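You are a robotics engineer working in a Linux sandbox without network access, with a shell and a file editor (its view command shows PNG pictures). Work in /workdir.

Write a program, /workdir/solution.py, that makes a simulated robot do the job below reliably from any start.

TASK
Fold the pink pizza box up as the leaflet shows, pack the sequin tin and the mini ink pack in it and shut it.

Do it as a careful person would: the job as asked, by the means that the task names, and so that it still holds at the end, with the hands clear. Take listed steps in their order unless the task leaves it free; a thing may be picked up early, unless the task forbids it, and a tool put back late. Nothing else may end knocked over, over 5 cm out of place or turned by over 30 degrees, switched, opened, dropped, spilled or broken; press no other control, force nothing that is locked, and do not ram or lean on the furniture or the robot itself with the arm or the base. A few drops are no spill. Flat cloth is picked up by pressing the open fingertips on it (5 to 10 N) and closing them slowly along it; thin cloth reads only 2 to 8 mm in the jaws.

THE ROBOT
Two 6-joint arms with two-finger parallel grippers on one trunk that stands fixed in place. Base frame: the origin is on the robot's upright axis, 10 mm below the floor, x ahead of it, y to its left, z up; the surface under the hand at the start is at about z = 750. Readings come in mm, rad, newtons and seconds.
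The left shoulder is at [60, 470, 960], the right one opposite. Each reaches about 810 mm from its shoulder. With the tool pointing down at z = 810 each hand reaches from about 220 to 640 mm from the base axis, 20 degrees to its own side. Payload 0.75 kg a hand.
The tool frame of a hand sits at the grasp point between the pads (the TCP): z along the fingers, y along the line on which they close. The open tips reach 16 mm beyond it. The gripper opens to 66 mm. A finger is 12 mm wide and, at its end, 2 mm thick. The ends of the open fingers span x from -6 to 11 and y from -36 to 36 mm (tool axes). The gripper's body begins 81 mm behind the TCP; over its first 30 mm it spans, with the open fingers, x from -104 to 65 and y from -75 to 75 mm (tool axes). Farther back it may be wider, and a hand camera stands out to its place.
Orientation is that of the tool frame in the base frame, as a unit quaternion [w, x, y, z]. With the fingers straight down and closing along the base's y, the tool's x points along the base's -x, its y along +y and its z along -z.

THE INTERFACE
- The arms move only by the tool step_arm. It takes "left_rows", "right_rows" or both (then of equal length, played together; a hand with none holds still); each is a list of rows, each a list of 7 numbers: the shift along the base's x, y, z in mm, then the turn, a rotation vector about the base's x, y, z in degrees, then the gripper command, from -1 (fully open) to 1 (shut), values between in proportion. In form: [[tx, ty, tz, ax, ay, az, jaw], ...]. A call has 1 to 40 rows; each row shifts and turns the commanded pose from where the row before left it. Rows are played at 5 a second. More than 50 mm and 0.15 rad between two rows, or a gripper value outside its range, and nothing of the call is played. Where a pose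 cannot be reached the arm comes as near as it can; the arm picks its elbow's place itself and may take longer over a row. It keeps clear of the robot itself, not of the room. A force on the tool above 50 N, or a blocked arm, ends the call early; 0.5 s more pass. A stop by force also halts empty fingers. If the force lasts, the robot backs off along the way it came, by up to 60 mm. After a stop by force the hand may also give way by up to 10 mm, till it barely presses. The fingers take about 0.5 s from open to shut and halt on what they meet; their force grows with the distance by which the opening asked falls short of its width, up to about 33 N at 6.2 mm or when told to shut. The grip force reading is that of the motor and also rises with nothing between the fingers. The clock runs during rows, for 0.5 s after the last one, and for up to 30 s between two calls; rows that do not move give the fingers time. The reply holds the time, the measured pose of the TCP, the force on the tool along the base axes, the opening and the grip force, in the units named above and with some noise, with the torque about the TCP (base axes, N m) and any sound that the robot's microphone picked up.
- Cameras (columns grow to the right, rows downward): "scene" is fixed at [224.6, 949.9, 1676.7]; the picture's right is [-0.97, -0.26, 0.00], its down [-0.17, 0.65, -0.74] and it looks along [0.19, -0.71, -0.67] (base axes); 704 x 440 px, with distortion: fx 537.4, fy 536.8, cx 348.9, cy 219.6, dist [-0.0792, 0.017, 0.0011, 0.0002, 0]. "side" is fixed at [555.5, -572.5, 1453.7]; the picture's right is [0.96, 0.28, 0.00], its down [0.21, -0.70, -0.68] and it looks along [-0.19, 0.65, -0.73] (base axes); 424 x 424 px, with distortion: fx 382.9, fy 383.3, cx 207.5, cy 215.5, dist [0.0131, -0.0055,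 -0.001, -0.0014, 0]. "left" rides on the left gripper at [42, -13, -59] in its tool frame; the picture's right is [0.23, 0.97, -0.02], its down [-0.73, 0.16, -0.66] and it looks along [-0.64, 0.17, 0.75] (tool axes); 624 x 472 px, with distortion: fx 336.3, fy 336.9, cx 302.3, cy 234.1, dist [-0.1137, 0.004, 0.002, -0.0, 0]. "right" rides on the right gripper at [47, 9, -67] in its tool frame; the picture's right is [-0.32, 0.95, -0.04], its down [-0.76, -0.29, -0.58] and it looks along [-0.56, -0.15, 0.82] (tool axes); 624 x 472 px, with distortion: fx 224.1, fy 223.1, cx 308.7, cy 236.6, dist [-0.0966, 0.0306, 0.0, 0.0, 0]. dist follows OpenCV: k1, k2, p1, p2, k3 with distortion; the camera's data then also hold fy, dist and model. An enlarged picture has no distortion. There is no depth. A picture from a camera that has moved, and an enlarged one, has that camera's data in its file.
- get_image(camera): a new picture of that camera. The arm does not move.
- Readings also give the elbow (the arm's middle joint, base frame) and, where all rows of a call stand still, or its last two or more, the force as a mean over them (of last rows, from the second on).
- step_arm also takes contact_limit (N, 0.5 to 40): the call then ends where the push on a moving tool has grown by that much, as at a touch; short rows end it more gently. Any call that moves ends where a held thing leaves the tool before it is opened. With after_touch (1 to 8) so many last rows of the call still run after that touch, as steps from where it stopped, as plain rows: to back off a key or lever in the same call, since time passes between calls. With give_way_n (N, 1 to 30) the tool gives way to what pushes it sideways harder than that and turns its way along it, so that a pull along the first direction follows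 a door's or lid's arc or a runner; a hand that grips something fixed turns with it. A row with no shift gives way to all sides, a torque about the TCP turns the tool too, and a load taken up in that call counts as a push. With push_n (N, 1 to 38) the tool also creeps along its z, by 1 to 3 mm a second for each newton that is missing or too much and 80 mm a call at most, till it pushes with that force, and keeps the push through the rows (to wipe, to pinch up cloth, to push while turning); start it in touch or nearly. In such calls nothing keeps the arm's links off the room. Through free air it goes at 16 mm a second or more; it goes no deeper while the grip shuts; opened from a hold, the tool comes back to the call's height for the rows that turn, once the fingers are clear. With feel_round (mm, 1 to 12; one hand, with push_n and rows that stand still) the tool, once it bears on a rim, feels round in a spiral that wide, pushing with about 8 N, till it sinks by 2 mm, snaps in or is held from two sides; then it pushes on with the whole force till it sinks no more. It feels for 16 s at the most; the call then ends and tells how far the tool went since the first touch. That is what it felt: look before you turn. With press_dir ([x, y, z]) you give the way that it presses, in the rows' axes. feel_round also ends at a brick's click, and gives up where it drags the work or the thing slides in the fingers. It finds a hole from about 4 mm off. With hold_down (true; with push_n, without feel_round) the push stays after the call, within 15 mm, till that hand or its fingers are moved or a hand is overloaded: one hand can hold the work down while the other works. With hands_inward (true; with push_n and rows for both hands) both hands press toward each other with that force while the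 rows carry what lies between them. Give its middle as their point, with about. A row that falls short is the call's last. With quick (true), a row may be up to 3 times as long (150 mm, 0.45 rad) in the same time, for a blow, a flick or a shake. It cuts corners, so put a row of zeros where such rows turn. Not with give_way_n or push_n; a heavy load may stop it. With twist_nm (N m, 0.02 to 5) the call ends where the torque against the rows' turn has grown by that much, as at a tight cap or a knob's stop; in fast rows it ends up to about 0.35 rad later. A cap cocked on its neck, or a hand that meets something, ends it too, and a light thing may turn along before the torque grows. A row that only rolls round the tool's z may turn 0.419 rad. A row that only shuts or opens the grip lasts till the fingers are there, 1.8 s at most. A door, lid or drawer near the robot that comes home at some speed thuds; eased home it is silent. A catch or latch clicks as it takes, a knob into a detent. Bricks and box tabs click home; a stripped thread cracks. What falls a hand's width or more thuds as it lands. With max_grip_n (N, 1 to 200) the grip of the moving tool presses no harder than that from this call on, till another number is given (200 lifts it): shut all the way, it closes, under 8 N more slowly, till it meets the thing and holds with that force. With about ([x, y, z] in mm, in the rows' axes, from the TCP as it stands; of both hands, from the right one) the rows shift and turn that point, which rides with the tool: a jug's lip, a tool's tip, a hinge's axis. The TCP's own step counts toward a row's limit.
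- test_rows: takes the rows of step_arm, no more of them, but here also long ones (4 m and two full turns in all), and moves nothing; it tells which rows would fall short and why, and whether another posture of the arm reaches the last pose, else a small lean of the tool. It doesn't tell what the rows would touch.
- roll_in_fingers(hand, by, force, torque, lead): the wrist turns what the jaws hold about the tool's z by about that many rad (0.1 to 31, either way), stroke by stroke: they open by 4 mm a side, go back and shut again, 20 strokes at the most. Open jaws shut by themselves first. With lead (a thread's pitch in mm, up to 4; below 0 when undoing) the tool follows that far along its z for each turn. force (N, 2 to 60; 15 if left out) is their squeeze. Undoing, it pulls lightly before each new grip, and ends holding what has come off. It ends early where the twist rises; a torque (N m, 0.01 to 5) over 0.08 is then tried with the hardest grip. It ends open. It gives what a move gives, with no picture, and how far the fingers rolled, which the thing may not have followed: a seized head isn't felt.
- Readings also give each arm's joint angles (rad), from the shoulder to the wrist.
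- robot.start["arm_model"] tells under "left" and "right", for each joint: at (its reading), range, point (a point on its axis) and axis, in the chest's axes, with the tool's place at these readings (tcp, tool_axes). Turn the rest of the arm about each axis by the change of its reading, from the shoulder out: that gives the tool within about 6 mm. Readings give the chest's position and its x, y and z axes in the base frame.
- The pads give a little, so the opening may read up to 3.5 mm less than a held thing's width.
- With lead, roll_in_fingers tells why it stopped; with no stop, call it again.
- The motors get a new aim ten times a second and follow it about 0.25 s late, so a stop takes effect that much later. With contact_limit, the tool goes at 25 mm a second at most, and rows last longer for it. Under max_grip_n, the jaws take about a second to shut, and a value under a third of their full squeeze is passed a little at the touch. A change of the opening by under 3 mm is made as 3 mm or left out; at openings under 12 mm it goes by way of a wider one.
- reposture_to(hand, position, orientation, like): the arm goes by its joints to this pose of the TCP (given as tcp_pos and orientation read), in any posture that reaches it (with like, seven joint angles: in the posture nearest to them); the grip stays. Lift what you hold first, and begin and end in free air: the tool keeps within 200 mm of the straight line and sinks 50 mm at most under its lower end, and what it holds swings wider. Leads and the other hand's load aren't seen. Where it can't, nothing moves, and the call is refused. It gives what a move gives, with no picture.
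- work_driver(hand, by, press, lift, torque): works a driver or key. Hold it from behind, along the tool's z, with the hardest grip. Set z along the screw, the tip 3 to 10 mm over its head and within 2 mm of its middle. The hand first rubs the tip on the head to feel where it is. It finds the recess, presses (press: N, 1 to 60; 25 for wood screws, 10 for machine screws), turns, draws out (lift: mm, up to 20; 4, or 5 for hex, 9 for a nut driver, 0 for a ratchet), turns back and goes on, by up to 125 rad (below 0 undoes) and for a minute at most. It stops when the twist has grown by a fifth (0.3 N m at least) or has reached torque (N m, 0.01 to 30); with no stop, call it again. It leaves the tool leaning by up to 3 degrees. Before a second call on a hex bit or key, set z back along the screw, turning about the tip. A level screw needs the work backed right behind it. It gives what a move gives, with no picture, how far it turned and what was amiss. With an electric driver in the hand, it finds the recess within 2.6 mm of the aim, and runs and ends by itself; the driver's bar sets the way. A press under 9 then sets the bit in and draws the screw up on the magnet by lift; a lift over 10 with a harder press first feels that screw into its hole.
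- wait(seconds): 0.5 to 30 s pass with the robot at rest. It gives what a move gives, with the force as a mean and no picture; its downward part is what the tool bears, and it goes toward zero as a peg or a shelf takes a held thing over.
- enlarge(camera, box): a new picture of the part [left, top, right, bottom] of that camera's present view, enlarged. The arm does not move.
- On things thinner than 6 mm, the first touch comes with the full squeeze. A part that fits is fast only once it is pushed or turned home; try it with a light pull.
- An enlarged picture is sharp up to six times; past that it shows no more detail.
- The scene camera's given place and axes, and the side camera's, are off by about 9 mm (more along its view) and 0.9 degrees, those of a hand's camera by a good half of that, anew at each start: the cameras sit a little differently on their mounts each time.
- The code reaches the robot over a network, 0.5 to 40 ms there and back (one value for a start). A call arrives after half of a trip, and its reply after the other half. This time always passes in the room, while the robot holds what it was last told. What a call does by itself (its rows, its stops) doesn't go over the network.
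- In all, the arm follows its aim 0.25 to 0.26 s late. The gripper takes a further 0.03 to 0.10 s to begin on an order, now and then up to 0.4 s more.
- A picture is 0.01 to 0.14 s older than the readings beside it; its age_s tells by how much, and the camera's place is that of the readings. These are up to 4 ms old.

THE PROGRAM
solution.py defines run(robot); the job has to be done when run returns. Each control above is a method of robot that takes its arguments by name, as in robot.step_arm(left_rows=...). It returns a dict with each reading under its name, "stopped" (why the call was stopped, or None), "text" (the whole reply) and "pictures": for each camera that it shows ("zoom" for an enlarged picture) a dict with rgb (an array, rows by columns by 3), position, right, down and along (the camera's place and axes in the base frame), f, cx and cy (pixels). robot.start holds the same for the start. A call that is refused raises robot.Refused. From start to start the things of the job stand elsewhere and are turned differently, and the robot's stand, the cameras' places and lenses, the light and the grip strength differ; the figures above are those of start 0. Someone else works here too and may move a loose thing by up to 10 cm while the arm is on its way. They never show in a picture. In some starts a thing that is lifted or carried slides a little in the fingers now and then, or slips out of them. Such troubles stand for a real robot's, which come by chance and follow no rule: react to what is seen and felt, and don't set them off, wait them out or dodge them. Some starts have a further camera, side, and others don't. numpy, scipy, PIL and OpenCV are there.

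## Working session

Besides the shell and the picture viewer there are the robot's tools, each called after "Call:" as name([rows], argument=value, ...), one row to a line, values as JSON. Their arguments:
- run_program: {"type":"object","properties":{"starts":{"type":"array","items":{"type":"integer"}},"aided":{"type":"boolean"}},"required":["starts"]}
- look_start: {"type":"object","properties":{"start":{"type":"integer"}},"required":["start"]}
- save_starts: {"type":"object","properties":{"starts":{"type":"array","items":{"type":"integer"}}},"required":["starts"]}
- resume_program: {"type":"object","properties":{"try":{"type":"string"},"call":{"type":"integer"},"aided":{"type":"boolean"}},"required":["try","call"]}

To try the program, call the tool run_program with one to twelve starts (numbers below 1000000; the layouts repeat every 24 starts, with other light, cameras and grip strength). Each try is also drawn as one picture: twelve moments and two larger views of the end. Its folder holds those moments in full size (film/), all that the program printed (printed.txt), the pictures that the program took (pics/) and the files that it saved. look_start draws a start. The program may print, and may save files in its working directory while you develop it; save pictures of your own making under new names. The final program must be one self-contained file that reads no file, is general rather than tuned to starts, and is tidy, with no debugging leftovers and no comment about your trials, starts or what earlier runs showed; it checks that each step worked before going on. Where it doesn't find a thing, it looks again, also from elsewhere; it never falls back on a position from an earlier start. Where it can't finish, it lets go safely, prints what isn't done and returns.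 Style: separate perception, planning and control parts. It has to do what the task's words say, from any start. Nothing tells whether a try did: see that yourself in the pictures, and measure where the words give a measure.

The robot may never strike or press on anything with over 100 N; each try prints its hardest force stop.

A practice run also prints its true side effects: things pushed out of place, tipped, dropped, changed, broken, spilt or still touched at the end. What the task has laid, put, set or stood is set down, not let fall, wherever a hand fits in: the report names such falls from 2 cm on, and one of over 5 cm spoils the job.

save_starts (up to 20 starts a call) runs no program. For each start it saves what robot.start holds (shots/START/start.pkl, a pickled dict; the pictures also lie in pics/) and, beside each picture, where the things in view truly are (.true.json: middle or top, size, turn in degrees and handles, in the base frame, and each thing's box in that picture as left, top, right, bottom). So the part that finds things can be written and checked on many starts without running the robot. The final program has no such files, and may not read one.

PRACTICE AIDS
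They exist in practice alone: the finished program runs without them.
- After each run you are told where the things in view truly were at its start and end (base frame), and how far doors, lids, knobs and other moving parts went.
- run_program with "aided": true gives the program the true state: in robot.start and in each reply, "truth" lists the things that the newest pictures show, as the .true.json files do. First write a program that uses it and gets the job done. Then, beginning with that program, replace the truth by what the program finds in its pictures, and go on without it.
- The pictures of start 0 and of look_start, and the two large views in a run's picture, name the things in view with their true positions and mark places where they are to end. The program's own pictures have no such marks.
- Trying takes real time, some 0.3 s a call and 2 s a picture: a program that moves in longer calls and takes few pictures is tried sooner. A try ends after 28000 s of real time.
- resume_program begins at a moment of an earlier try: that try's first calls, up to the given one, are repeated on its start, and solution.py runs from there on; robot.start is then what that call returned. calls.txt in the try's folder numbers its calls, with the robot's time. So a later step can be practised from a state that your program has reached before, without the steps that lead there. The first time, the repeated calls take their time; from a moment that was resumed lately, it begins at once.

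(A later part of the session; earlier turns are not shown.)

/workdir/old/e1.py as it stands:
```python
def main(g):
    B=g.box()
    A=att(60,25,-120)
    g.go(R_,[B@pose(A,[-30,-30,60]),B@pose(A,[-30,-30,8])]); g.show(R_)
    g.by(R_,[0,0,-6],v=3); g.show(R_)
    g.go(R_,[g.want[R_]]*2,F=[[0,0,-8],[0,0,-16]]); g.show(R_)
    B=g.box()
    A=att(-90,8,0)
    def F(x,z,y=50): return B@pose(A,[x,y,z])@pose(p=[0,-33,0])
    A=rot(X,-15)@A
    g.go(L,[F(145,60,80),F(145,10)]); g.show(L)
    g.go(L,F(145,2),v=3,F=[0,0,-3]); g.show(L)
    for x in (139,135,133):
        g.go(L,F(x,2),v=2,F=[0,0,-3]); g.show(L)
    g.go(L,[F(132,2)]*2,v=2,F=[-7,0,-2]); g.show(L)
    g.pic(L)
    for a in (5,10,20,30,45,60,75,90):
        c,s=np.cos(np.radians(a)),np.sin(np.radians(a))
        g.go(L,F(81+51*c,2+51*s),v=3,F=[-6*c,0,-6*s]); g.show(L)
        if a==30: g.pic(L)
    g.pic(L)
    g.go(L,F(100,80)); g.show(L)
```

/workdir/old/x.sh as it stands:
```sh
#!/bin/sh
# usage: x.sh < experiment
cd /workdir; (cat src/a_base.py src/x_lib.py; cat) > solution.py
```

```bash
cd /workdir; cat src/d_planning.py
```

```text
from b_perception import *
from c_control import *
# ======================================================================================
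# Planning: the hands' ways, from the box as it was last seen
# ======================================================================================

TOP = CARD / 2
GRIP_DEPTH, ARM_GIVE = 11, 7
LEAST_FOR_FORK = 14
TIPPING_SLIDE = 24
PRYING_STANCE = -2.4, -1
AJAR = np.linspace(57, 76, 8)
SLOTS = {TIN: 29, INK_PACK: -35}
SETTING_LEANS = 0, 10, 16, 22, 28, 33
SURVEY = {LEFT: [(-150, 35, -150, 330), (180, 0, 0, 220), (-90, 0, 0, 180), (-90, 20, 180, 110),
                 (-90, 25, -90, 130), (-90, 20, 0, 110), (0, 0, 0, 170), (90, 0, 0, 130), (90, 25, 90, 170)],
          RIGHT: [(150, 35, 150, 330), (170, 15, -120, 220), (90, 20, 180, 130), (90, 30, -90, 140),
                  (90, 15, 0, 130), (60, 0, 0, 220), (-10, 15, -120, 180), (45, 22, -135, 200), (115, 27, -75, 220)]}
SURVEY_ROUNDS = [((380, 170), 0), ((380, 300), 12), ((380, 20), 6), ((300, 200), 0)]
SURVEY_FIELD = (230, 20), (500, 330)
BOX_SEARCH = [(-95, 12, -80, 270), (-150, 30, -150, 330), (0, 0, 0, 260)]
ITEM_SEARCH = [(-40, 15, -120, 160, 150), (120, 8, -140, 170, 150), (150, 35, 150, 330, 600), (30, 0, 0, 280, 600)]
PARKED = {LEFT: shift(330, 480, 1020) @ attitude(-45), RIGHT: shift(330, -260, 990) @ attitude(90, 15, -105)}


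def viewpoint(arm, seat, target, turned, height):
    """A pose of this attitude, `height` over the target, from which the hand's camera sees it."""
    camera = turned @ seat
    place = target - camera[:3, 3] + camera[:3, 2] * (height + camera[2, 3]) / camera[2, 2]
    place[:2] = np.clip(place[:2], (290, -430), (450, 600))
    outward = (place - SHOULDER[arm.hand]) * [1, 1, 0]
    place += unit(outward) * max(0, 330 - np.linalg.norm(outward))
    for _ in range(50):
        q = arm.solve(shift(*place) @ turned)
        if q is not None and q[2] > 0.7:
            break
        place -= 10 * unit(outward)
    return shift(*place) @ turned


class Springback:
    """A crease keeps a share of its bend beyond the first few degrees. The share is learnt from the folds made."""

    ELASTIC = 10

    def __init__(self):
        self.share = 0.64

    def rest(self, peak):
        return self.share * (peak - self.ELASTIC)

    def peak(self, rest):
        return self.ELASTIC + rest / self.share

    def learn(self, peak, rest):
        if 0.45 * peak < rest < 0.9 * peak:
            self.share += 0.7 * (rest / (peak - self.ELASTIC) - self.share)


class Straddle:
    """Poses of a hand whose jaws close across a crease, one finger inside it and one outside."""

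    def __init__(self, box, name, flip, along=0):
        outline = apply(PANELS[name].unhinge, PANELS[name].corners)
        self.length, self.flip, self.ground = outline[:, 0].max(), flip, box['z']
        self.hinge = box.hinge(name) @ shift(y=outline[outline[:, 0] > self.length - 1, 1].mean() + along)

    def at(self, x, z, tilt=0, beside=0, skew=0):
        """The point `beside` the hand's middle (outward) is at x, z.

        The wrist tilts inward by `tilt` and leans along the crease by `skew`.
        """
        return (self.hinge @ shift(x, 0, z) @ turn(Y, -tilt) @ shift(x=-beside)
                @ turn(X, skew) @ attitude(-90 * self.flip))


def plan_prying(hand, angle, start_tilt, foot, push=24, squeeze=4.8, inward=2, tilt=42):
    """One fingertip holds the card down, `foot` beyond a flap's crease; the other lifts the flap by its edge."""
    held = hand.length * cos(angle) - foot
    gap = held + 4

    def way(x, z, tilt, width, jaw=None, push=0, **pace):
        return Way(hand.at(x, z, tilt, -width / 2), jaw, push, -hand.flip * width / 2, **pace)

    touch, press = ([way(foot, TOP, start_tilt, gap, push=force, speed=3) for force in forces]
                    for forces in ((0, 7, 7), (push, push)))
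    pinch = [way(foot - inward, TOP, start_tilt, held, held - squeeze, push)] * 4
    lift = [way(foot - inward, TOP + 3 * sin(t), t, held, push=push - max(0, t - 15) / 6)
            for t in (*np.arange(start_tilt, 0.1, 0.3), 0.5, 1.4, 3, *np.linspace(5, tilt, 16))]
    leave = [way(foot - 2, 6, tilt, held), way(foot - 3, 8, tilt, held, gap + 6),
             way(foot - 3, 10, 0.6 * tilt, gap, spin=4), way(foot - 3, 14, 0.45 * tilt, gap, speed=4)]
    return [way(foot, 7, start_tilt, gap, gap)], touch, press + pinch, lift, leave, [way(foot, 50, 0, gap, speed=12)]


class Fork:
    """The jaws close on the two faces of a half-raised flap, which turns it in line with the fingers."""

    def __init__(self, hand, angle, lean):
        self.hand = hand
        height = hand.at(hand.length * cos(angle), hand.length * sin(angle))[2, 3] - hand.ground
        self.depth = depth = min(24, (height - 1) / cos(lean))
        touch = depth * np.tan(np.radians(90 + lean - angle)) + CARD
        gap = min(OPEN, touch + 24)
        self.ready = [Way(self.holding(angle, lean, gap, 8) @ shift(z=-depth - 8), gap)]
        self.ways = [Way(self.holding(angle, lean, gap, 8), speed=6)]
        for width in np.arange(gap - 3.3, 12, -3.3):
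            slack = max(0, width - touch)
            turned = 90 + lean - np.degrees(np.arctan2(width - slack - CARD, depth))
            self.ways += [Way(self.holding(turned, lean, width, 8 * slack / (gap - touch)), width, speed=8)]
        self.ways += [Way(self.holding(90 + lean, lean), SHUT, speed=8)] * 3

    def holding(self, angle, tilt, width=0, out=0):
        edge = self.hand.length * np.array([cos(angle), sin(angle)]) + (out, 0)
        return self.hand.at(*edge, tilt, width / 2) @ shift(z=self.depth)


def plan_wall_fold(hand, angle, lean, peak, rest):
    fork = Fork(hand, angle, lean)
    bend = [Way(shift(z=1) @ fork.holding(a, a - 90)) for a in np.linspace(90 + lean, peak, 14)]
    back = [Way(shift(z=1) @ fork.holding(a, a - 90)) for a in np.linspace(peak, rest, 11)]
    return fork.ready, fork.ways + bend, back + plan_leaving(back[-1].T, fork.depth)


def plan_raising(box, flip, peak=65, lean=-35, end_lean=-38):
    """Takes the front flap by its end and draws the front wall up by it."""
    fork = Fork(Straddle(box, 'inner wall', flip), box['inner wall'], lean)
    held = inv(box.but({'inner wall': 90 + lean}).placed['inner wall']) @ fork.ways[-1].T

    def way(front, slope):
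        bent = box.but({'front wall': front, 'inner wall': slope - front})
        return Way(bent.placed['inner wall'] @ held, speed=5)

    lift = [way(peak * t, 90 + lean + (end_lean - lean) * t * t) for t in np.linspace(0, 1, 12)]
    back = [way(peak * (1 - 0.45 * t), 90 + end_lean + (lean - end_lean) * t) for t in np.linspace(0, 1, 6)]
    return fork.ready, fork.ways + lift, back + plan_leaving(back[-1].T, fork.depth)


def on_edge(box, name, point, depth, skew=0, flip=1):
    """The hand on the two faces of a panel, `depth` past a point (flat x, y) of its edge.

    Without skew the fingers point at the panel's crease; skew turns them in the panel's plane.
    """
    flat = shift(*point) @ pose(PANELS[name].hinge[:3, :3]) @ turn(Z, skew)
    return box.placed[name] @ flat @ turn(Y, 90) @ attitude(90 * flip) @ shift(z=depth)


def plan_taking(T, depth, gap=26, grip=SHUT):
    return [Way(T @ shift(z=-depth - 12), gap)], [Way(T, speed=10)] + [Way(T, grip)] * 4


def plan_leaving(T, depth, gap=26):
    return [Way(T, gap)] * 3 + [Way(T @ shift(z=-depth - 15), speed=12)]


def slide_between(box, goal, steps=8):
    """The motions that take the box, step by step, to its goal."""
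    start, end = (apply(b.frame, 50 * Y) for b in (box, goal))
    return np.array([shift(*start + t * (end - start)) @ turn(Z, t * wrap(goal['yaw'] - box['yaw'])) @ shift(*-start)
                     for t in np.linspace(0, 1, steps)])


def plan_carry(box, goal, side, skew, flip, lift=5):
    """Takes the box by a side wall to its goal."""
    start = on_edge(box, side + ' side', (SIDES[side] * (HALF_WIDTH + WALL), 20), 26, skew, flip)
    path = slide_between(box, goal) @ start
    ready, take = plan_taking(start, 26)
    carry = [Way(shift(z=lift) @ T, speed=12, spin=4) for T in path]
    return ready, take + carry + [Way(path[-1], speed=6)] + plan_leaving(path[-1], 26)


def plan_drag(box, goal, y, turned, push=14):
    """Slides the flat card to its goal under two fingertips."""
    ready, press = plan_pressing(box, 0, y, turned, OPEN, push)
    path = slide_between(box, goal) @ press[0].T
    path[1:, :3, 3] += ARM_GIVE * unit(difference(path[0], path[-1])[0])
    return ready, press + [Way(T, push=push, speed=8, spin=3) for T in path] + [Way(shift(z=30) @ path[-1], speed=10)]


def plans_to_shove(box, goal, push=8):
    """Pushes the flat card ahead of two fingertips that slide on the table, if one of its edges faces the right way."""
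    slide = slide_between(box, goal.but({'yaw': box['yaw']}))
    heading = unit(box.frame[:3, :3].T @ slide[-1, :3, 3])
    for outward, reach, half_length in ((X, 133, 65), (-X, 133, 65), (-Y, 171, 40), (Y, 283, 26)):
        if -heading @ outward > cos(18):
            behind = 50 * Y + heading * (reach - 50 * outward[1]) / (heading @ outward)
            spot = np.where(outward == 0, np.clip(behind, -half_length, half_length), (reach + 6) * outward)
            for lean, yaw in product((0, 15, 30, -15), bearing(outward) + np.array([0, 180])):
                start, end = (box.frame @ shift(*point) @ attitude(yaw, lean, bearing(heading))
                              for point in (spot + 10 * outward, spot + 3 * heading))
                yield [Way(shift(z=9) @ start, OPEN)], [Way(start, speed=3), *[Way(start, push=push)] * 2,
                                                        *(Way(T, push=push, speed=6) for T in slide @ end),
                                                        Way(shift(z=30) @ slide[-1] @ end, speed=10)]


def plans_to_move(box, goal):
    walls = [side for side in ('right', 'left') if box[side + ' side'] > 65]
    yield from (plan_carry(box, goal, side, skew, flip) for skew, side, flip in product((0, 20, -20), walls, (1, -1)))
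    yield from (plan_drag(box, goal, y, attitude(yaw, lean, yaw))
                for y, lean, yaw in product((50, 150), (0, 20, -20), (-90, 90, 0, 180)) if len(walls) < 2)


def plan_pressing(box, x, y, turned, gap, push):
    """Two fingertips hold the flat card down."""
    T = box.frame @ shift(x, y, TOP + 6 * abs(turned[2, 0])) @ turned
    return [Way(shift(z=9) @ T, gap)], [Way(T, speed=3)] + [Way(T, push=push)] * 2


def plan_ear(box, name, peak, rest, flip):
    """Takes an ear by its faces from above and turns it about its crease."""
    side, end, _ = name.split()
    s, e = SIDES[side], 1 if end == 'back' else -1
    upright = box.but({side + ' side': max(box[side + ' side'], 84)})

    def holding(angle):
        return on_edge(upright.but({name: angle}), name, (s * 131.7, e * 98), 22, -90 * s * e, flip)

    fold = [Way(holding(a), spin=8) for a in np.linspace(box[name], peak, 19)]
    back = [Way(holding(a), spin=8) for a in np.linspace(peak, rest, 8)]
    return (*plan_taking(fold[0].T, 22), fold, back + plan_leaving(back[-1].T, 22))


def plan_rolling(box, skew):
    """One finger pushes the front flap up and rolls it over; then the jaws clamp the doubled wall.

    Halfway over, the finger holds the wall back, for a wall that is dragged inward swings the ears under the flap.
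    A flap that is well bent already no longer takes the wall upright, so the other finger then backs the wall.
    """
    hand = Straddle(box, 'front wall', -1, -25)
    bent = np.clip(box['wall top'] + box['inner wall'] - 10, 0, 120)
    bent, behind, most_lean, aside = (bent, 25, 42, (22, 0, 0)) if bent < 30 else (max(bent, 58), 3, 58, (34, 0, 18))

    def way(x, z, lean, width, **more):
        return Way(hand.at(x, z, -lean, -width / 2, skew * max(0, 1 - (lean / 45) ** 2)), width, **more)

    def on_flap(angle, wall=90, behind=behind, speed=4):
        lever = np.interp(angle, (20, 45, 90, 125, 156), (34, 37, 33.5, 34, 46))
        crease = box.but({'front wall': wall, 'wall top': 0.2 * angle}).hinge('inner wall')
        x, _, z = apply(inv(hand.hinge) @ crease @ turn(Y, -0.8 * angle), (lever, 0, -TOP))
        lean = min(np.interp(angle, (50, 90, 140), (42, 22, 0)) + 90 - wall, most_lean)
        return way(x, z, lean, min(OPEN, (behind - x * sin(wall) + z * cos(wall)) / sin(lean + wall)),
                   push=3 * max(0, sin(angle + wall - 90)), speed=speed)

    sweep = [on_flap(bent, wall, speed=6) for wall in np.linspace(box['front wall'], 89, 7)]
    ready = Way(shift(*hand.hinge[:3, :3] @ aside) @ sweep[0].T, sweep[0].jaw)
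    roll = [on_flap(max(a, bent), np.interp(a, (50, 96, 112, 140), (90, 81.5, 81.5, 90))) for a in range(20, 158, 8)]
    narrow = [on_flap(156, 90, gap) for gap in range(behind - 6, 4, -6)]
    clamp = [way(-12, 13, 0, 18), *[Way(way(-5.6, 13, 0, 6.4).T, 4.5)] * 4]
    leave = [Way(clamp[0].T, gap) for gap in (16, 26, 40, OPEN, OPEN, OPEN)]
    return [ready], sweep, roll + narrow, clamp, leave + [Way(shift(z=60) @ clamp[0].T, speed=12)]


def plan_latching(box, aside=0):
    """The edge of the shut fingertips lies across the doubled front wall and presses on it, harder and harder."""
    def over(y, z):
        return box.frame @ shift(62, y - 62.5, z) @ attitude(-70, 38, 37)

    press = [Way(over(aside, 57), push=force, speed=3) for force in (0, 10, 20, 25, 30, 35, 35, 39, 39, 43, 43, 47)]
    return [Way(over(80, 80), SHUT)], [Way(over(0, 70), speed=15)], press, [Way(over(0, 70)), Way(over(80, 85))]


def plan_righting(box, skew, flip, depth=24):
    """Pinches the left side wall upright, for the ear of a wall that leans out stands in the front flap's way."""
    leaning, upright = (on_edge(b, 'left side', (-HALF_WIDTH - WALL, -20), depth, skew, flip)
                        for b in (box, box.but({'left side': 90})))
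< truncated lines 277-360 >
... + 10) @ end
    return ([Way(high, size[1])], [Way(shift(z=10) @ end, speed=10), Way(end, push=1, speed=3)],
            [Way(end, min(OPEN, size[1] + 8))] * 4 + [Way(high, speed=10)])


def plan_fetching(thing, box, high, spin, rise):
    """Takes a thing, turns it by `spin` on a low way to the tray, and lifts it over the front wall."""
    start = pose((turn(Z, -spin) @ high)[:3, :3], thing.top - GRIP_DEPTH * Z)
    outside, inside = (shift(*rise * Z - before * box.frame[:3, 1]) @ high for before in (135, 22))
    path = np.linspace(start[:3, 3], outside[:3, 3], 12)
    beside_tray = min(wall.beside(path).min() for wall in tray_walls(box)) < 28
    path[:, 2] = outside[2, 3] if beside_tray else start[2, 3] + 25
    carry = [Way(pose((turn(Z, a) @ start)[:3, :3], point), speed=15)
             for a, point in zip(np.linspace(0, spin, 12), path)]
    return ([Way(shift(z=35) @ start, min(OPEN, thing.size[1] + 15))], [Way(start, speed=6)], carry,
            [Way(outside, speed=12), Way(inside, speed=15), Way(high, speed=12)])


def is_tucked(box):
    """A lid that stays nearly shut by itself is held by its flap."""
    return box['back wall'] + box['lid'] > 155


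def plan_closing(box, flip):
    """One finger pushes the lid up and over; the other comes to stand behind the back wall.

    A lid that is bent already is pushed close to its crease till the back wall is upright.
    One that is ajar with its flap tucked in is only pressed home.
    """
    hand = Straddle(box, 'back wall', flip)
    wall, lid = min(box['back wall'], 90), box['lid']
    bent = lid > 25
    first, near = (12, 12) if bent else (np.clip((62 - WALL * sin(wall)) / sin(max(wall + lid, 5)), 52, 98), 52)

    def way(wall, lid, lever=52, lean=None, off=TOP):
        x, _, z = apply(inv(hand.hinge) @ box.but({'back wall': wall, 'lid': lid}).placed['lid'],
                        (0, HALF_LENGTH + WALL + lever, -off))
        if lean is None:
            lean = np.degrees(np.arccos(max(cos(60), (2 - x) / 65)))
        width = np.clip((2 - x) / cos(lean), 22, OPEN) if bent else np.interp(wall, (60, 90), (30, OPEN))
        return Way(hand.at(x, z, -lean, -width / 2), width, speed=5)

    ready = way(wall, lid, first, 66, 12)
    up = [way(a, lid, lever, lean) for a, lever, lean in np.linspace((wall, first, 66), (90, near, 60), 8)]
    over = [way(90, a, lever) for a, lever in np.linspace((lid, near), (AJAR[0], 52), 13)]
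    if is_tucked(box):
        ready, up, over = way(90, wall + lid - 102), [], []
    home = [way(90, a) for a in np.linspace(AJAR[-1], 90, 5)] + [Way(way(90, 94).T, push=6)] * 2
    return ([Way(ready.T @ shift(z=-80), ready.jaw)], [ready] + up + over, [way(90, a) for a in AJAR], home,
            [way(90, 86), Way(way(90, 86).T @ shift(z=-50))])


def plan_tucking(box, bend=111, lever=30):
    """The fingertips push the lid's flap in and follow it down to the front wall.

    They bend it no more than they must, for it is the flap's spring that keeps the lid shut.
    """
    def way(lid, flap, off=0):
        crease = box.but({'back wall': 90, 'lid': lid}).hinge('lid flap')
        point = apply(crease @ turn(Y, -flap), (min(lever, crease[2, 3] - box['z'] - WALL - 10), 0, -TOP - 2 - off))
        return Way(pose((box.frame @ attitude(90, 55, -90))[:3, :3], point), 50, speed=5)

    ready = way(AJAR[0], box['lid flap'], 24)
    push = [way(AJAR[0], a) for a in (*np.linspace(box['lid flap'], bend, 10), bend)]
    down = [way(a, np.interp(a, (71, AJAR[-1]), (bend, 104))) for a in AJAR]
    return [Way(ready.T @ shift(z=-50), 50), ready], push, down, [Way(down[-1].T @ shift(z=-40), speed=12)]


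# ---- The steps of each stage: a hand, and the plans that it may choose from, the most liked first. ----

def straddles(box, name):
    return sorted((Straddle(box, name, flip) for flip in (1, -1)), key=lambda hand: -hand.at(0, 0)[1, 0])


def board_step(board, box):
    """The fingertips keep the board from sliding, at its far end, where they do not clamp the card under it.

    They are aimed a little above it; their push brings them down.
    """
    grid = [(x, y, 1) for x in np.linspace(-1, 1, 5) for y in np.linspace(-1, 1, 5)]
    spots = sorted(apply(board.frame, grid * np.r_[board.size / 2 - 25, 7]), key=lambda spot: spot @ box.frame[:3, 1])
    poses = (shift(*spot) @ attitude(yaw, 12, -130) for spot in spots for yaw in (90, 0))
    forces = 0, 5, 10, 15, 17, 17
    return RIGHT, [([Way(shift(z=9) @ T, 30)], [Way(T, push=force, speed=3) for force in forces]) for T in poses]


def prying_step(box, name, stance=PRYING_STANCE):
    return LEFT, [plan_prying(hand, box[name], *stance) for hand in straddles(box, name)]


def wall_step(box, name, angle, peak, rest):
    leans = {max(angle - 90, min(angle - slope, -10)) for slope in (48, 44)}
    return LEFT, [plan_wall_fold(hand, angle, lean, peak, rest)
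                  for lean in sorted(leans) for hand in straddles(box, name)]


def wall_peak(angle, card):
    return min(card.peak(88), 137) if angle > 36 else 100


def side_wall_steps(box, name, card):
    """What is left to do: prying the wall off the table, bending it upright, and bending it past that."""
    angle, steps = box[name], []
    if angle < LEAST_FOR_FORK:
        steps.append(prying_step(box, name))
        angle = card.rest(44)
    for _ in range(1 + (angle <= 36)):
        peak = wall_peak(angle, card)
        steps.append(wall_step(box, name, angle, peak, card.rest(peak)))
        angle = max(card.rest(peak), 45)
    return steps


def holding_step(box):
    return RIGHT, [plan_pressing(box, 25, -160, attitude(*turned), 4, 13)
                   for turned in ((-30, 44, -90), (-15, 40, -95))]


def ear_step(box, name, peak, rest):
    return LEFT, [plan_ear(box, name, peak, rest, flip) for flip in (1, -1)]


def raising_steps(box):
    return [(LEFT, [plan_pressing(box, 0, 0, attitude(yaw, 27, 90), 4, 14) for yaw in (90, 45, 0)]),
            (RIGHT, [plan_raising(box, flip) for flip in (1, -1)])]


def rolling_steps(box):
    return [(LEFT, [plan_righting(box, skew, flip) for skew in (0, -20) for flip in (1, -1)]),
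            (LEFT, [plan_steadying(box, 'right', 28, 30, flip) for flip in (1, -1)]),
            (RIGHT, [plan_rolling(box, skew) for skew in (24, 30)]), (LEFT, [plan_latching(box)])]


def tipping_step(box):
    return LEFT, [plan_tipping(box, yaw) for yaw in (0, 180)]


def pinning_step(box, lean=55):
    return RIGHT, [plan_pinning(box, lean)]


def wing_step(box, side, peak, rest):
    return LEFT, [plan_wing(box, side, peak, rest, flip * SIDES[side]) for flip in (1, -1)]


def flap_step(box, peak, rest):
    return LEFT, [plan_flap(box, peak, rest, flip) for flip in (-1, 1)]


def setting_step(box, size, x, leans=SETTING_LEANS):
    return RIGHT, [plan_setting_down(box, size, x, yaw + flip, lean * cos(flip))
                   for lean in leans for yaw in (-90, -100, -110) for flip in (0, 180)]


def closing_steps(box):
    return [(RIGHT, [plan_pinning(box) + plan_tucking(box)]), (LEFT, [plan_closing(box, flip) for flip in (1, -1)])]


def displaced(plan, motion, wider=0):
    return [[Way(motion @ way.T, way.jaw and min(OPEN, way.jaw + wider), way.push, way.at, way.speed, way.spin)
             for way in part] for part in plan]


def remoteness(places, x, y, yaw):
    return np.linalg.norm(np.c_[places[:, :2] - (x, y), 3 * wrap(places[:, 2] - yaw)], axis=1)


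class Workspace:
    """Judges plans by their margin in mm: to the joints' limits, the robot's platform and what is on the table."""

    ENOUGH, AMPLE = 5, 18

    def __init__(self, arms, table):
        self.arms, self.table = arms, table
        self.things, self.packed = {}, []
        self.slippery = False

    def move_packed(self, motion):
        for item in self.packed:
            thing = self.things[item]
            self.things[item] = Block(motion @ thing.frame, thing.size, thing.rounding)

    def free(self, points, blocks=None):
        if blocks is None:
            blocks = [block for item, block in self.things.items() if item not in self.packed]
        return np.minimum.reduce([self.table.distance(points), *(block.distance(points) for block in blocks)])

    def under_board(self, box):
        return self.table.board.distance(place_points(box, EDGE_PANEL, EDGE_POINT)).min() < -2

    def hand_margins(self, hand, plan, motions=np.eye(4)[None], blocks=None):
        ways = [way for part in plan for way in part]
        jaws = np.array(list(accumulate((way.jaw for way in ways), lambda a, b: a if b is None else b)))
        T = motions[:, None] @ np.array([shift(z=60) @ ways[0].T] + [way.T for way in ways])
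        q = self.arms[hand].joints_at(T)
        stretch = np.linalg.norm(T[..., :3, 3] - HAND_LENGTH * T[..., :3, 2] - SHOULDER[hand], axis=-1).max(1)
        leeway = np.concatenate([q - JOINT_LOW, JOINT_HIGH - q, q[..., 4:5] - LEAST_WRIST_BEND], -1)
        joints = np.minimum(120 * leeway.min((1, 2)), FULL_STRETCH - stretch)
        joints[(joints < 1) | (np.abs(np.diff(q, axis=1)).max((1, 2)) > 2)] = -99
        some = np.linspace(0, len(ways) - 1, min(len(ways), 24)).astype(int)
        T, outline = T[:, some + 1], np.array([hand_outline(jaw) for jaw in jaws[some]])
        points = outline @ T[..., :3, :3].swapaxes(2, 3) + T[..., None, :3, 3]
        platform = np.minimum(np.maximum(points[..., 0] - PLATFORM_FRONT, points[..., 2] - PLATFORM_TOP),
                              np.linalg.norm((points - SHOULDER[hand])[..., :2], axis=-1) - ARM_FOOT_RADIUS)
        on_table = np.where(points[..., 2] < self.table.z + 3, self.table.inward(points) + 5, np.inf)
        return np.minimum(joints, np.minimum.reduce([self.free(points, blocks), platform, on_table]).min((1, 2)))

    def box_margins(self, box, motions):
        """The card is to be clear of other things, with its base and lid well on the table.

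        Once the tray is made, the lid has to be free to rise past the robot's platform.
        """
        def moved(points):
            return points @ motions[:, :3, :3].swapaxes(1, 2) + motions[:, None, :3, 3]

        points = moved(np.r_[place_points(box, EDGE_PANEL[::5], EDGE_POINT[::5]), box.corners('left lid wing')])
        borne = self.table.inward(moved(apply(box.frame, [(0, 0, 0), (0, 180, 0)]))) - (45, 15)
        slack = np.inf if box['front wall'] < 80 else 8 if box['back wall'] > 22 else 0
        overhead = points[..., 0] - PLATFORM_FRONT + slack
        return np.minimum(np.minimum(self.free(points), overhead).min(1), borne.min(1))

    def choose(self, hand, plans, blocks=None):
        """The first plan with enough margin, else the one with most; and that margin."""
        best = None, -np.inf
        for plan in plans:
            margin = self.hand_margins(hand, plan, blocks=blocks)[0]
            best = max(best, (plan, margin), key=lambda choice: choice[1])
            if margin > self.ENOUGH:
                break
        return best

    def margins(self, box, steps, motions, floor=-25):
        margins = np.minimum(self.box_margins(box, motions), self.AMPLE)
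        for hand, plans in steps:
            left = margins > floor
            best = np.max([self.hand_margins(hand, plan, motions[left]) for plan in plans], 0)
            margins[left] = np.minimum(margins[left], best)
        return margins

    def rate_places(self, box, steps):
        """Places (x, y, yaw) for the box with their margins for these steps, and their merits given the way there.

        Flat card turns under the fingertips only a little, and only on a long way.
        """
        flat = max(box['left side'], box['right side']) < 65
        yaws = wrap(box['yaw'] + np.array([0, -10, 10])) if flat else range(-36, 37, 8)
        places = np.array([(x, y, yaw) for x in range(290, 500, 12) for y in range(20, 400, 20) for yaw in yaws])
        way = remoteness(places, box['x'], box['y'], box['yaw'] * flat)
        turning = np.abs(wrap(places[:, 2] - box['yaw']))
        cost = 0.06 * way + 1.5 * turning if flat else 0.01 * way
        places, cost = (values[way > 10 * turning * flat] for values in (places, cost))
        motions = np.array([shift(x, y, box['z']) @ turn(Z, yaw) for x, y, yaw in places]) @ inv(box.frame)
        margins = np.concatenate([self.margins(box, steps, some) for some in np.array_split(motions, 8)])
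        return places, margins, margins - cost

    def plan_room(self, box, steps, enough):
        """A better place for the box to do these steps at and a plan to move it there, or None if it may stay."""
        now = self.margins(box, steps, np.eye(4)[None])[0]
        if now > enough:
            return None
        places, margins, merits = self.rate_places(box, steps)
        order = np.argsort(remoteness(places, *places[merits.argmax()]) - 8 * np.maximum(merits, -30))
        worth = (margins > now + 4) & (remoteness(places, box['x'], box['y'], box['yaw']) > 7)
        shove = self.slippery and max(box['left side'], box['right side']) < LEAST_FOR_FORK
        for plans, place in product([plans_to_shove, plans_to_move][not shove:], places[order[worth[order]][:200]]):
            goal = box.but(zip(('x', 'y', 'yaw'), place))
            on_way = self.box_margins(box, slide_between(box, goal))
            if on_way.min() > min(0, on_way[0], on_way[-1]) - 10:
                plan, margin = self.choose(LEFT, plans(box, goal))
                if margin > 0:
                    return goal, plan
        return None

    def rate_packing(self, item, box):
        """The best plans to fetch an item and to set it down, after their margin. A high way in is preferred."""
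        thing, others = self.things[item], [block for other, block in self.things.items() if other is not item]
        best = -13, None, None
        for (rise, cost), setting in product(((14, 0), (7, 3), (0, 7)), setting_step(box, thing.size, SLOTS[item])[1]):
            high = setting[0][0].T
            limit = min(self.hand_margins(RIGHT, setting, blocks=others + tray_walls(box))[0], self.ENOUGH)
            least_spin = wrap(bearing(high[:3, 1]) - 90 - thing.yaw, 180)
            spins = least_spin + np.arange(-360, 361, 15 if thing.rounding else 180)
            if limit - cost > best[0]:
                plans = (plan_fetching(thing, box, high, spin, rise) for spin in sorted(spins, key=abs))
                fetching, margin = self.choose(RIGHT, plans, others)
                best = max(best, (min(margin, limit) - cost, fetching, setting), key=lambda choice: choice[0])
        self.last = best[0], best[1] and best[1][3][0].T[2, 3] - best[1][3][-1].T[2, 3]
        return best

    def can_pack(self, box):
        return all(self.rate_packing(item, box)[0] > -8 for item in self.things if item not in self.packed)

    def plan_packing(self, item, box):
        best = self.rate_packing(item, box)
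        if best[1] is None:
            raise Trouble(f'the {item.name} is out of reach')
        return best[1:]
```

```bash
cd /workdir/dev; cat pm.py; cat mp.py; python3 pm.py 090_start265 60 330 | tr '\n' ' ' | cut -c1-5000; cat e1.py; cat x.sh
```

```text
"""pm.py RUN a b: picture files of an unaided run by call number"""
import sys,glob,os
d=glob.glob('/workdir/runs/'+sys.argv[1])[0]
calls=[l.split() for l in open(d+'/calls.txt')]; pc=[c for c in calls if c[3] in('get_image','enlarge')]
fs=sorted((f for f in glob.glob(d+'/pics/*.png') if not os.path.basename(f).startswith('000')),key=lambda f:int(os.path.basename(f).split('_')[0]))
if len(fs)!=len(pc): print(len(fs),len(pc),file=sys.stderr)
print(' '.join('%s=%s'%(c[0],os.path.basename(f)[:-4]) for c,f in zip(pc,fs) if int(sys.argv[2])<=int(c[0])<=int(sys.argv[3])))
"""mp.py cols width files... -> a.png"""
import sys,cv2,numpy as np,os
c,w=int(sys.argv[1]),int(sys.argv[2]); ims=[]
for f in sys.argv[3:]:
    im=cv2.imread(f); s=min(w/im.shape[1],0.76*w/im.shape[0]); im=cv2.resize(im,None,fx=s,fy=s,interpolation=cv2.INTER_AREA)
    o=np.zeros((int(0.76*w)+1,w,3),np.uint8); o[:im.shape[0],:im.shape[1]]=im[:o.shape[0],:w]
    cv2.putText(o,os.path.basename(f)[:-4],(3,14),0,0.5,(0,255,255),1); ims.append(o)
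while len(ims)%c: ims.append(0*ims[0])
cv2.imwrite('a.png',np.vstack([np.hstack(ims[i:i+c]) for i in range(0,len(ims),c)]))
61=073_zoom 62=074_zoom 65=078_zoom 68=082_zoom 72=087_zoom 73=088_zoom 78=094_left 79=095_zoom 87=105_left 88=106_zoom 89=107_zoom 92=111_zoom 93=112_zoom 98=118_left 99=119_zoom 107=129_left 108=130_zoom 109=131_zoom 112=134_right 113=135_zoom 118=141_left 119=142_zoom 127=151_zoom 128=152_zoom 129=153_zoom 132=157_right 133=158_zoom 138=163_left 139=164_zoom 147=174_zoom 148=175_zoom 149=176_zoom 152=179_left 153=180_zoom 164=193_zoom 165=194_zoom 166=195_zoom 169=198_right 170=199_zoom 175=205_left 176=206_zoom 184=215_zoom 185=216_zoom 186=217_zoom 189=220_right 190=221_zoom 195=227_left 196=228_zoom 204=237_zoom 205=238_zoom 206=239_zoom 209=242_right 210=243_zoom 215=248_left 216=249_zoom 224=258_zoom 225=259_zoom 226=260_zoom 229=263_right 230=264_zoom 235=270_left 236=271_zoom 244=279_zoom 245=280_zoom 246=281_zoom 249=285_left 250=286_zoom 260=297_zoom 261=298_zoom 262=299_zoom 265=302_right 266=303_zoom 271=308_left 272=309_zoom 280=318_zoom 281=319_zoom 282=320_zoom 285=323_right 286=324_zoom 291=329_left 292=330_zoom 300=339_zoom 301=340_zoom 302=341_zoom 305=344_right 306=345_zoom 311=351_left 312=352_zoom 320=360_zoom 321=361_zoom 322=362_zoom 325=365_right 326=366_zoom 
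#!/bin/sh
# usage: x.sh < experiment   (builds a dev solution.py)
cd /workdir; (cat src/?_*.py | grep -v '^from [a-z]_[a-z]* import'; cat dev/hooks.py dev/lib.py; cat) > solution.py
```

```bash
cd /workdir; cat src/c_control.py; cat dev/hooks.py
```

```text
from a_geometry import *
# ======================================================================================
# Control
# ======================================================================================

OPEN, SHUT = 66, 0
PUSH_STEP = 8.5
JOINT_STIFFNESS = np.array([150, 210, 220, 50, 60, 20.])


class Trouble(Exception):
    """A step could not be done as planned."""


class Way:
    """A waypoint: the hand's pose, its opening, and a downward push at `at` along the tool's y."""

    def __init__(self, T, jaw=None, push=0, at=0, speed=25, spin=6):
        self.T, self.jaw, self.push, self.at, self.speed, self.spin = T, jaw, push, at, speed, spin


class Arm:
    """Turns true poses into rows that make up for the arm's zero errors, sag and friction."""

    def __init__(self, hand):
        self.hand = hand
        self.zero_error, self.footing = np.zeros(6), np.eye(4)
        self.jaw, self.push = OPEN, 0
        self.trim, self.behind = np.zeros((2, 6))
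        self.command = self.aim = self.heading = self.torque = None

    def restart(self, command, joints):
        self.command, self.aim, self.push = command, joints, 0
        self.heading, self.torque, self.trim, self.behind = np.zeros((4, 6))

    def pose_at(self, joints):
        return self.footing @ forward(self.hand, joints + self.zero_error)

    @property
    def target(self):
        return self.pose_at(self.aim)

    def joints_at(self, T):
        """The joint readings at which the hand truly has these poses."""
        return inverse(self.hand, inv(self.footing) @ T) - self.zero_error

    def solve(self, T):
        q = self.joints_at(T)
        return q if np.all((q > JOINT_LOW) & (q < JOINT_HIGH)) else None

    def above(self, T, height):
        """The pose raised to this height, and drawn in as far as the arm's reach needs."""
        raised = shift(z=max(0, height - T[2, 3])) @ T
        inward = unit((SHOULDER[self.hand] - T[:3, 3]) * [1, 1, 0])
        poses = (shift(*inward * way) @ raised for way in range(0, 100, 5))
        return next((T for T in poses if self.solve(T) is not None), raised)

    def command_before(self, rows):
        T = self.command
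        for row in rows[::-1]:
            T = pose(exp(-np.radians(row[3:6])) @ T[:3, :3], T[:3, 3] - row[:3])
        return T

    def rows_to_joints(self, q, push=0, at=0):
        T, points, axes = arm_chain(self.hand, q)
        torque = np.cross(axes, apply(T, at * Y) - points) @ (-push * Z) / 1000
        change = q - self.aim + self.behind + (torque - self.torque) / JOINT_STIFFNESS
        self.heading = np.clip(self.heading + change / np.radians(0.06), -1, 1)
        self.aim, self.torque, self.push = q, torque, push
        g = gravity_torques(self.hand, q)
        friction = np.radians([0.18, 0.41 + 0.115 * abs(g[1] - torque[1]), 0.5, 0.17, 0.28, 0.19])
        sag = np.radians([0, 0.17 + 0.18 * g[1], 0.42, 0.8 * g[3], 0.4 * g[4] - 0.06, 0])
        lead = self.trim - sag + friction * self.heading + torque / JOINT_STIFFNESS
        command = forward(self.hand, q + lead) @ inv(TCP_TO_TIP)
        step, rotation = difference(self.command, command)
        self.command = command
        n = int(max(np.linalg.norm(step) / 49, np.linalg.norm(rotation) / 0.148)) + 1
        return [[*map(float, np.r_[step, np.degrees(rotation)] / n), float(1 - 2 * self.jaw / OPEN)]] * n

    def rows_along(self, ways):
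        """Rows for straight moves through the waypoints, in which the push changes gently."""
        here, push, plan = self.target, self.push, []
        for way in ways:
            step, rotation = difference(here, way.T)
            n = int(max(np.linalg.norm(step) / way.speed, np.degrees(np.linalg.norm(rotation)) / way.spin,
                        abs(way.push - push) / PUSH_STEP)) + 1
            for t in np.arange(1, n + 1) / n:
                q = self.solve(pose(exp(rotation * t) @ here[:3, :3], here[:3, 3] + step * t))
                if q is None or np.abs(q - (plan[-1][0] if plan else self.aim)).max() > 1:
                    raise Trouble(f'the {self.hand} arm cannot reach {np.round(way.T[:3, 3])}')
                push += np.clip(way.push - push, -PUSH_STEP, PUSH_STEP)
                plan.append((q, push, way))
            here = way.T
        rows = []
        for q, push, way in plan:
            self.jaw = self.jaw if way.jaw is None else way.jaw
            rows += self.rows_to_joints(q, push, way.at)
        return rows

    def rows_swinging(self, T):
        """Rows for a straight move in free air in which the wrist's joints turn evenly."""
        start, end, here = self.aim, self.solve(T), self.target
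        if end is None:
            raise Trouble(f'the {self.hand} arm cannot reach {np.round(T[:3, 3])}')
        step = T[:3, 3] - here[:3, 3]
        n = int(max(np.linalg.norm(step) / 28, np.abs(end - start).max() / 0.12)) + 1
        rows = []
        for t in np.arange(1, n + 1) / n:
            even = start + (end - start) * t
            q = self.solve(pose(self.pose_at(even)[:3, :3], here[:3, 3] + step * t))
            rows += self.rows_to_joints(even if q is None or np.abs(q - even).max() > 0.6 else q)
        return rows


def padded(rows):
    """The hands' rows at equal length: the hand that is done first holds still."""
    count = max(map(len, rows.values()))
    return {hand: r + [[0.] * 6 + r[-1][6:]] * (count - len(r)) for hand, r in rows.items()}


class Rig:
    """The robot's two arms."""

    def __init__(self, robot):
        self.robot, self.reply = robot, robot.start
        self.arms = {hand: Arm(hand) for hand in SHOULDER}
        self.clicks = 0
        for hand in SHOULDER:
            self.restart(hand)

    def joints(self, hand):
        return read_joints(self.reply, hand)

    def where(self, hand):
        return self.arms[hand].pose_at(self.joints(hand))

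    def target(self, hand):
        return self.arms[hand].target

    def miss(self, hand):
        """How far the hand is from its target."""
        return difference(self.target(hand), self.where(hand))[0]

    def width(self, hand):
        return self.reply[hand + '_grip_width']

    def squeeze(self, hand):
        return self.reply[hand + '_grip_force']

    def adopt(self, calibration):
        for hand, arm in self.arms.items():
            arm.zero_error, arm.footing = calibration.zero_error(hand), calibration.footing(hand)

    def order(self, hand, T):
        """Gives the arm an absolute command, from which rows can be reckoned."""
        x, y, z, w = Rotation.from_matrix(T[:3, :3]).as_quat().tolist()
        try:
            self.reply = self.robot.reposture_to(hand=hand, position=T[:3, 3].tolist(), orientation=[w, x, y, z],
                                                 like=self.reply[hand + '_joint angles'])
        except self.robot.Refused as refusal:
            self.restart(hand)
            raise Trouble(refusal)

    def restart(self, hand):
        self.arms[hand].restart(read_tcp(self.reply, hand), self.joints(hand))

    def anchor(self, hand):
        T = shift(z=15) @ read_tcp(self.reply, hand)
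        with suppress(Trouble):
            self.order(hand, T)
            self.arms[hand].restart(T, self.joints(hand))

    def play(self, rows, carrying=False, **options):
        """Plays rows of one or both hands. A stop resets the commands of both; an idle hand gets its own back.

        Card that is being folded may lose touch with a finger, which stops the call. The rows then go on.
        """
        rows, done = padded(rows), 0
        while done < max(map(len, rows.values())):
            call = {hand + '_rows': r[done:done + 40] for hand, r in rows.items()}
            self.reply = self.robot.step_arm(**call, **options)
            self.clicks += str(self.reply.get('heard')).count('click')
            fault = self.reply['stopped'] or next((key for key in self.reply if 'out of reach' in key), None)
            lost = fault and not carrying and re.search(r'row (\d+).*left the tool', fault)
            done += int(lost.group(1)) if lost else 40
            if fault: print('FAULT', TAP.n, fault[:90])
            for hand, arm in self.arms.items() if fault else ():
                if lost or hand not in rows:
                    self.order(hand, arm.command_before(rows.get(hand, [])[done:]))
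                else:
                    self.restart(hand)
            if fault and not lost:
                raise Trouble(fault)

    def move(self, hand, *ways, **options):
        self.play({hand: self.arms[hand].rows_along(ways)}, **options)

    def hover(self, hand, T, height, jaw):
        """Goes up to at least this height and over to above the pose."""
        arm = self.arms[hand]
        if arm.target[2, 3] < height - 1:
            self.move(hand, Way(arm.above(arm.target, height)))
        arm.jaw = jaw
        self.play({hand: arm.rows_swinging(arm.above(T, height))})

    def descend(self, hand, T):
        drop = self.target(hand)[2, 3] - T[2, 3]
        if drop > 0.5:
            self.move(hand, *(Way(shift(z=min(z, drop)) @ T) for z in (50, 12)), Way(T, speed=6))

    def travel(self, hand, T, height, jaw):
        self.hover(hand, T, height, jaw)
        self.descend(hand, T)

    def grip(self, hand, jaw, **options):
        self.arms[hand].jaw = jaw
        self.play({hand: [[0.] * 6 + [float(1 - 2 * jaw / OPEN)]] * 2}, **options)

    def pause(self, hand):
        self.grip(hand, self.arms[hand].jaw)

    def let_go(self, hand):
        """After a stop: opens, and backs out along the fingers and upward."""
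        arm = self.arms[hand]
        with suppress(Trouble):
            self.move(hand, Way(shift(z=2) @ arm.target))
        with suppress(Trouble):
            self.grip(hand, min(OPEN, max(arm.jaw, self.width(hand) + 18)), max_grip_n=200)
        with suppress(Trouble):
            self.move(hand, Way(arm.above(arm.target @ shift(z=-40), arm.target[2, 3] + 60), speed=10))

    def wait(self, seconds):
        self.reply = self.robot.wait(seconds=seconds)

    def trim(self, hand):
        """In free air: learns by how much the joints miss their aim. A command that has gone astray is renewed."""
        arm = self.arms[hand]
        if np.linalg.norm(self.miss(hand)) > 9:
            print('ASTRAY', TAP.n, self.miss(hand))
            self.order(hand, arm.command)
        arm.trim = np.clip(arm.trim + 0.8 * (arm.aim - self.joints(hand)), -0.01, 0.01)

    def follow(self, ways, force=6):
        """The hands pass their waypoints in step, and make up for the give of the arms up to about this force."""
        limit = force * np.array([0.6, 0.6, 0.4, 0.2, 0.2, 0.03]) / JOINT_STIFFNESS
        arms = [self.arms[hand] for hand in ways]
        for step in zip(*ways.values()):
            self.play({arm.hand: arm.rows_along([way]) for arm, way in zip(arms, step)})
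            for arm in arms:
                arm.behind = arm.aim - self.joints(arm.hand)
                arm.trim = np.clip(arm.trim + 0.6 * arm.behind, -limit, limit)
        for arm in arms:
            arm.behind = np.zeros(6)

    def relax(self, *hands):
        for hand in hands:
            self.arms[hand].trim = np.zeros(6)

# ---------------- dev hooks (never part of the final program)
import pickle, glob, time, sys, traceback, builtins
np.set_printoptions(precision=1, suppress=True, linewidth=220)
RESUME = None; STOP = 99; FIX = False; LOUD = False
def print(*a):
    with open('dev.txt', 'a') as f: builtins.print(*a, file=f)
    if LOUD: builtins.print(*a)
def f0(a): return ' '.join('%.0f' % x for x in np.ravel(a))
def f1(a): return ' '.join('%.1f' % x for x in np.ravel(a))
def ab(n): return ''.join(w[0] for w in n.split()).upper()
class Tap:
    def __init__(s, robot):
        s._r = robot; s.start = robot.start; s.Refused = robot.Refused; s.log = [('start', {}, robot.start)]; s.n0 = 0; s.T = {}; s.upd(robot.start); s.notes = []
    def upd(s, r):
        for t in r.get('truth', []): s.T[t['name'].replace('pink pizza box ', '')] = t
    @property
    def n(s): return s.n0 + len(s.log) - 1
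    def __getattr__(s, n):
        def f(**k):
            r = getattr(s._r, n)(**k); s.log.append((n, k, r)); s.upd(r)
            for key in r:
                if not key.startswith(('left_', 'right_', 'chest', 'time', 'text', 'stopped', 'truth', 'pictures', 'taken', 'stops')) and 'allow a turn' not in key and n != 'enlarge': print(s.n, key, r[key])
            return r
        return f
TAP = None
def true_box(z):
    b = TAP.T['pink pizza box']
    return Box({'x': b['centre'][0], 'y': b['centre'][1], 'z': z, 'yaw': b['yaw'], **{n: TAP.T[n]['now'] for n in HINGES if n in TAP.T}})
LAST = {}
def truth_line():
    if 'pink pizza box' not in TAP.T: return ''
    b = TAP.T['pink pizza box']; new = {n: TAP.T[n]['now'] for n in HINGES if n in TAP.T and abs(TAP.T[n]['now'] - LAST.get(n, 0)) > 2.5}; LAST.update(new)
    return 'B ' + f0([*b['centre'][:2], b['yaw']]) + (' t%d' % b['tilt'] if b['tilt'] else '') + ' ' + ' '.join(f"{ab(n)}{a:.0f}" for n, a in new.items())
def show(rig, h, tag='', B=np.eye(4)):
    M, C = rig.where(h), rig.target(h)
    print(TAP.n, tag, 'e', f0(B[:3, :3].T @ (M[:3, 3] - C[:3, 3])), 'F%.0f' % np.linalg.norm(rig.reply[h + '_force']), 'w%.1f/%.0f' % (rig.width(h), rig.squeeze(h)), truth_line())
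class _P(pickle.Pickler):
    def persistent_id(s, o):
        for n in ('TAP', 'TIN', 'INK_PACK'):
            if o is globals()[n]: return n
        if isinstance(o, type) and globals().get(o.__name__) is o and o.__module__ == __name__: return o.__name__
class _U(pickle.Unpickler):
    def persistent_load(s, p): return globals()[p]
def save(state, tag=''):
    for v in state[0].eyes.wide.values(): v.logs = v.pink = v.light = v.robot = v.rgb = None
    with open(f'state{TAP.n}.pkl', 'wb') as f: _P(f).dump((state, TAP.T))
    print('[%d %s]' % (TAP.n, tag))
def load():
    global RESUME
    if isinstance(RESUME, list): RESUME = min(RESUME, key=lambda r: abs(TAP.start['time'] - float([l for l in open(f'/workdir/runs/{r[0]}/calls.txt') if l.startswith(f'{r[1]} ')][0].split()[1])))
    state, T = _U(open(glob.glob(f'/workdir/runs/{RESUME[0]}/state{RESUME[1]}.pkl')[0], 'rb')).load()
    TAP.n0 = RESUME[1]; TAP.T = {**T, **TAP.T}
    return state
def run(robot):
    global TAP
    TAP = Tap(robot)
    try: main(TAP)
    except Exception: print(traceback.format_exc()); builtins.print(traceback.format_exc()[-200:])
    finally: pickle.dump(TAP.log, open('log.pkl', 'wb')); _P(open('notes.pkl', 'wb')).dump(TAP.notes)
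```

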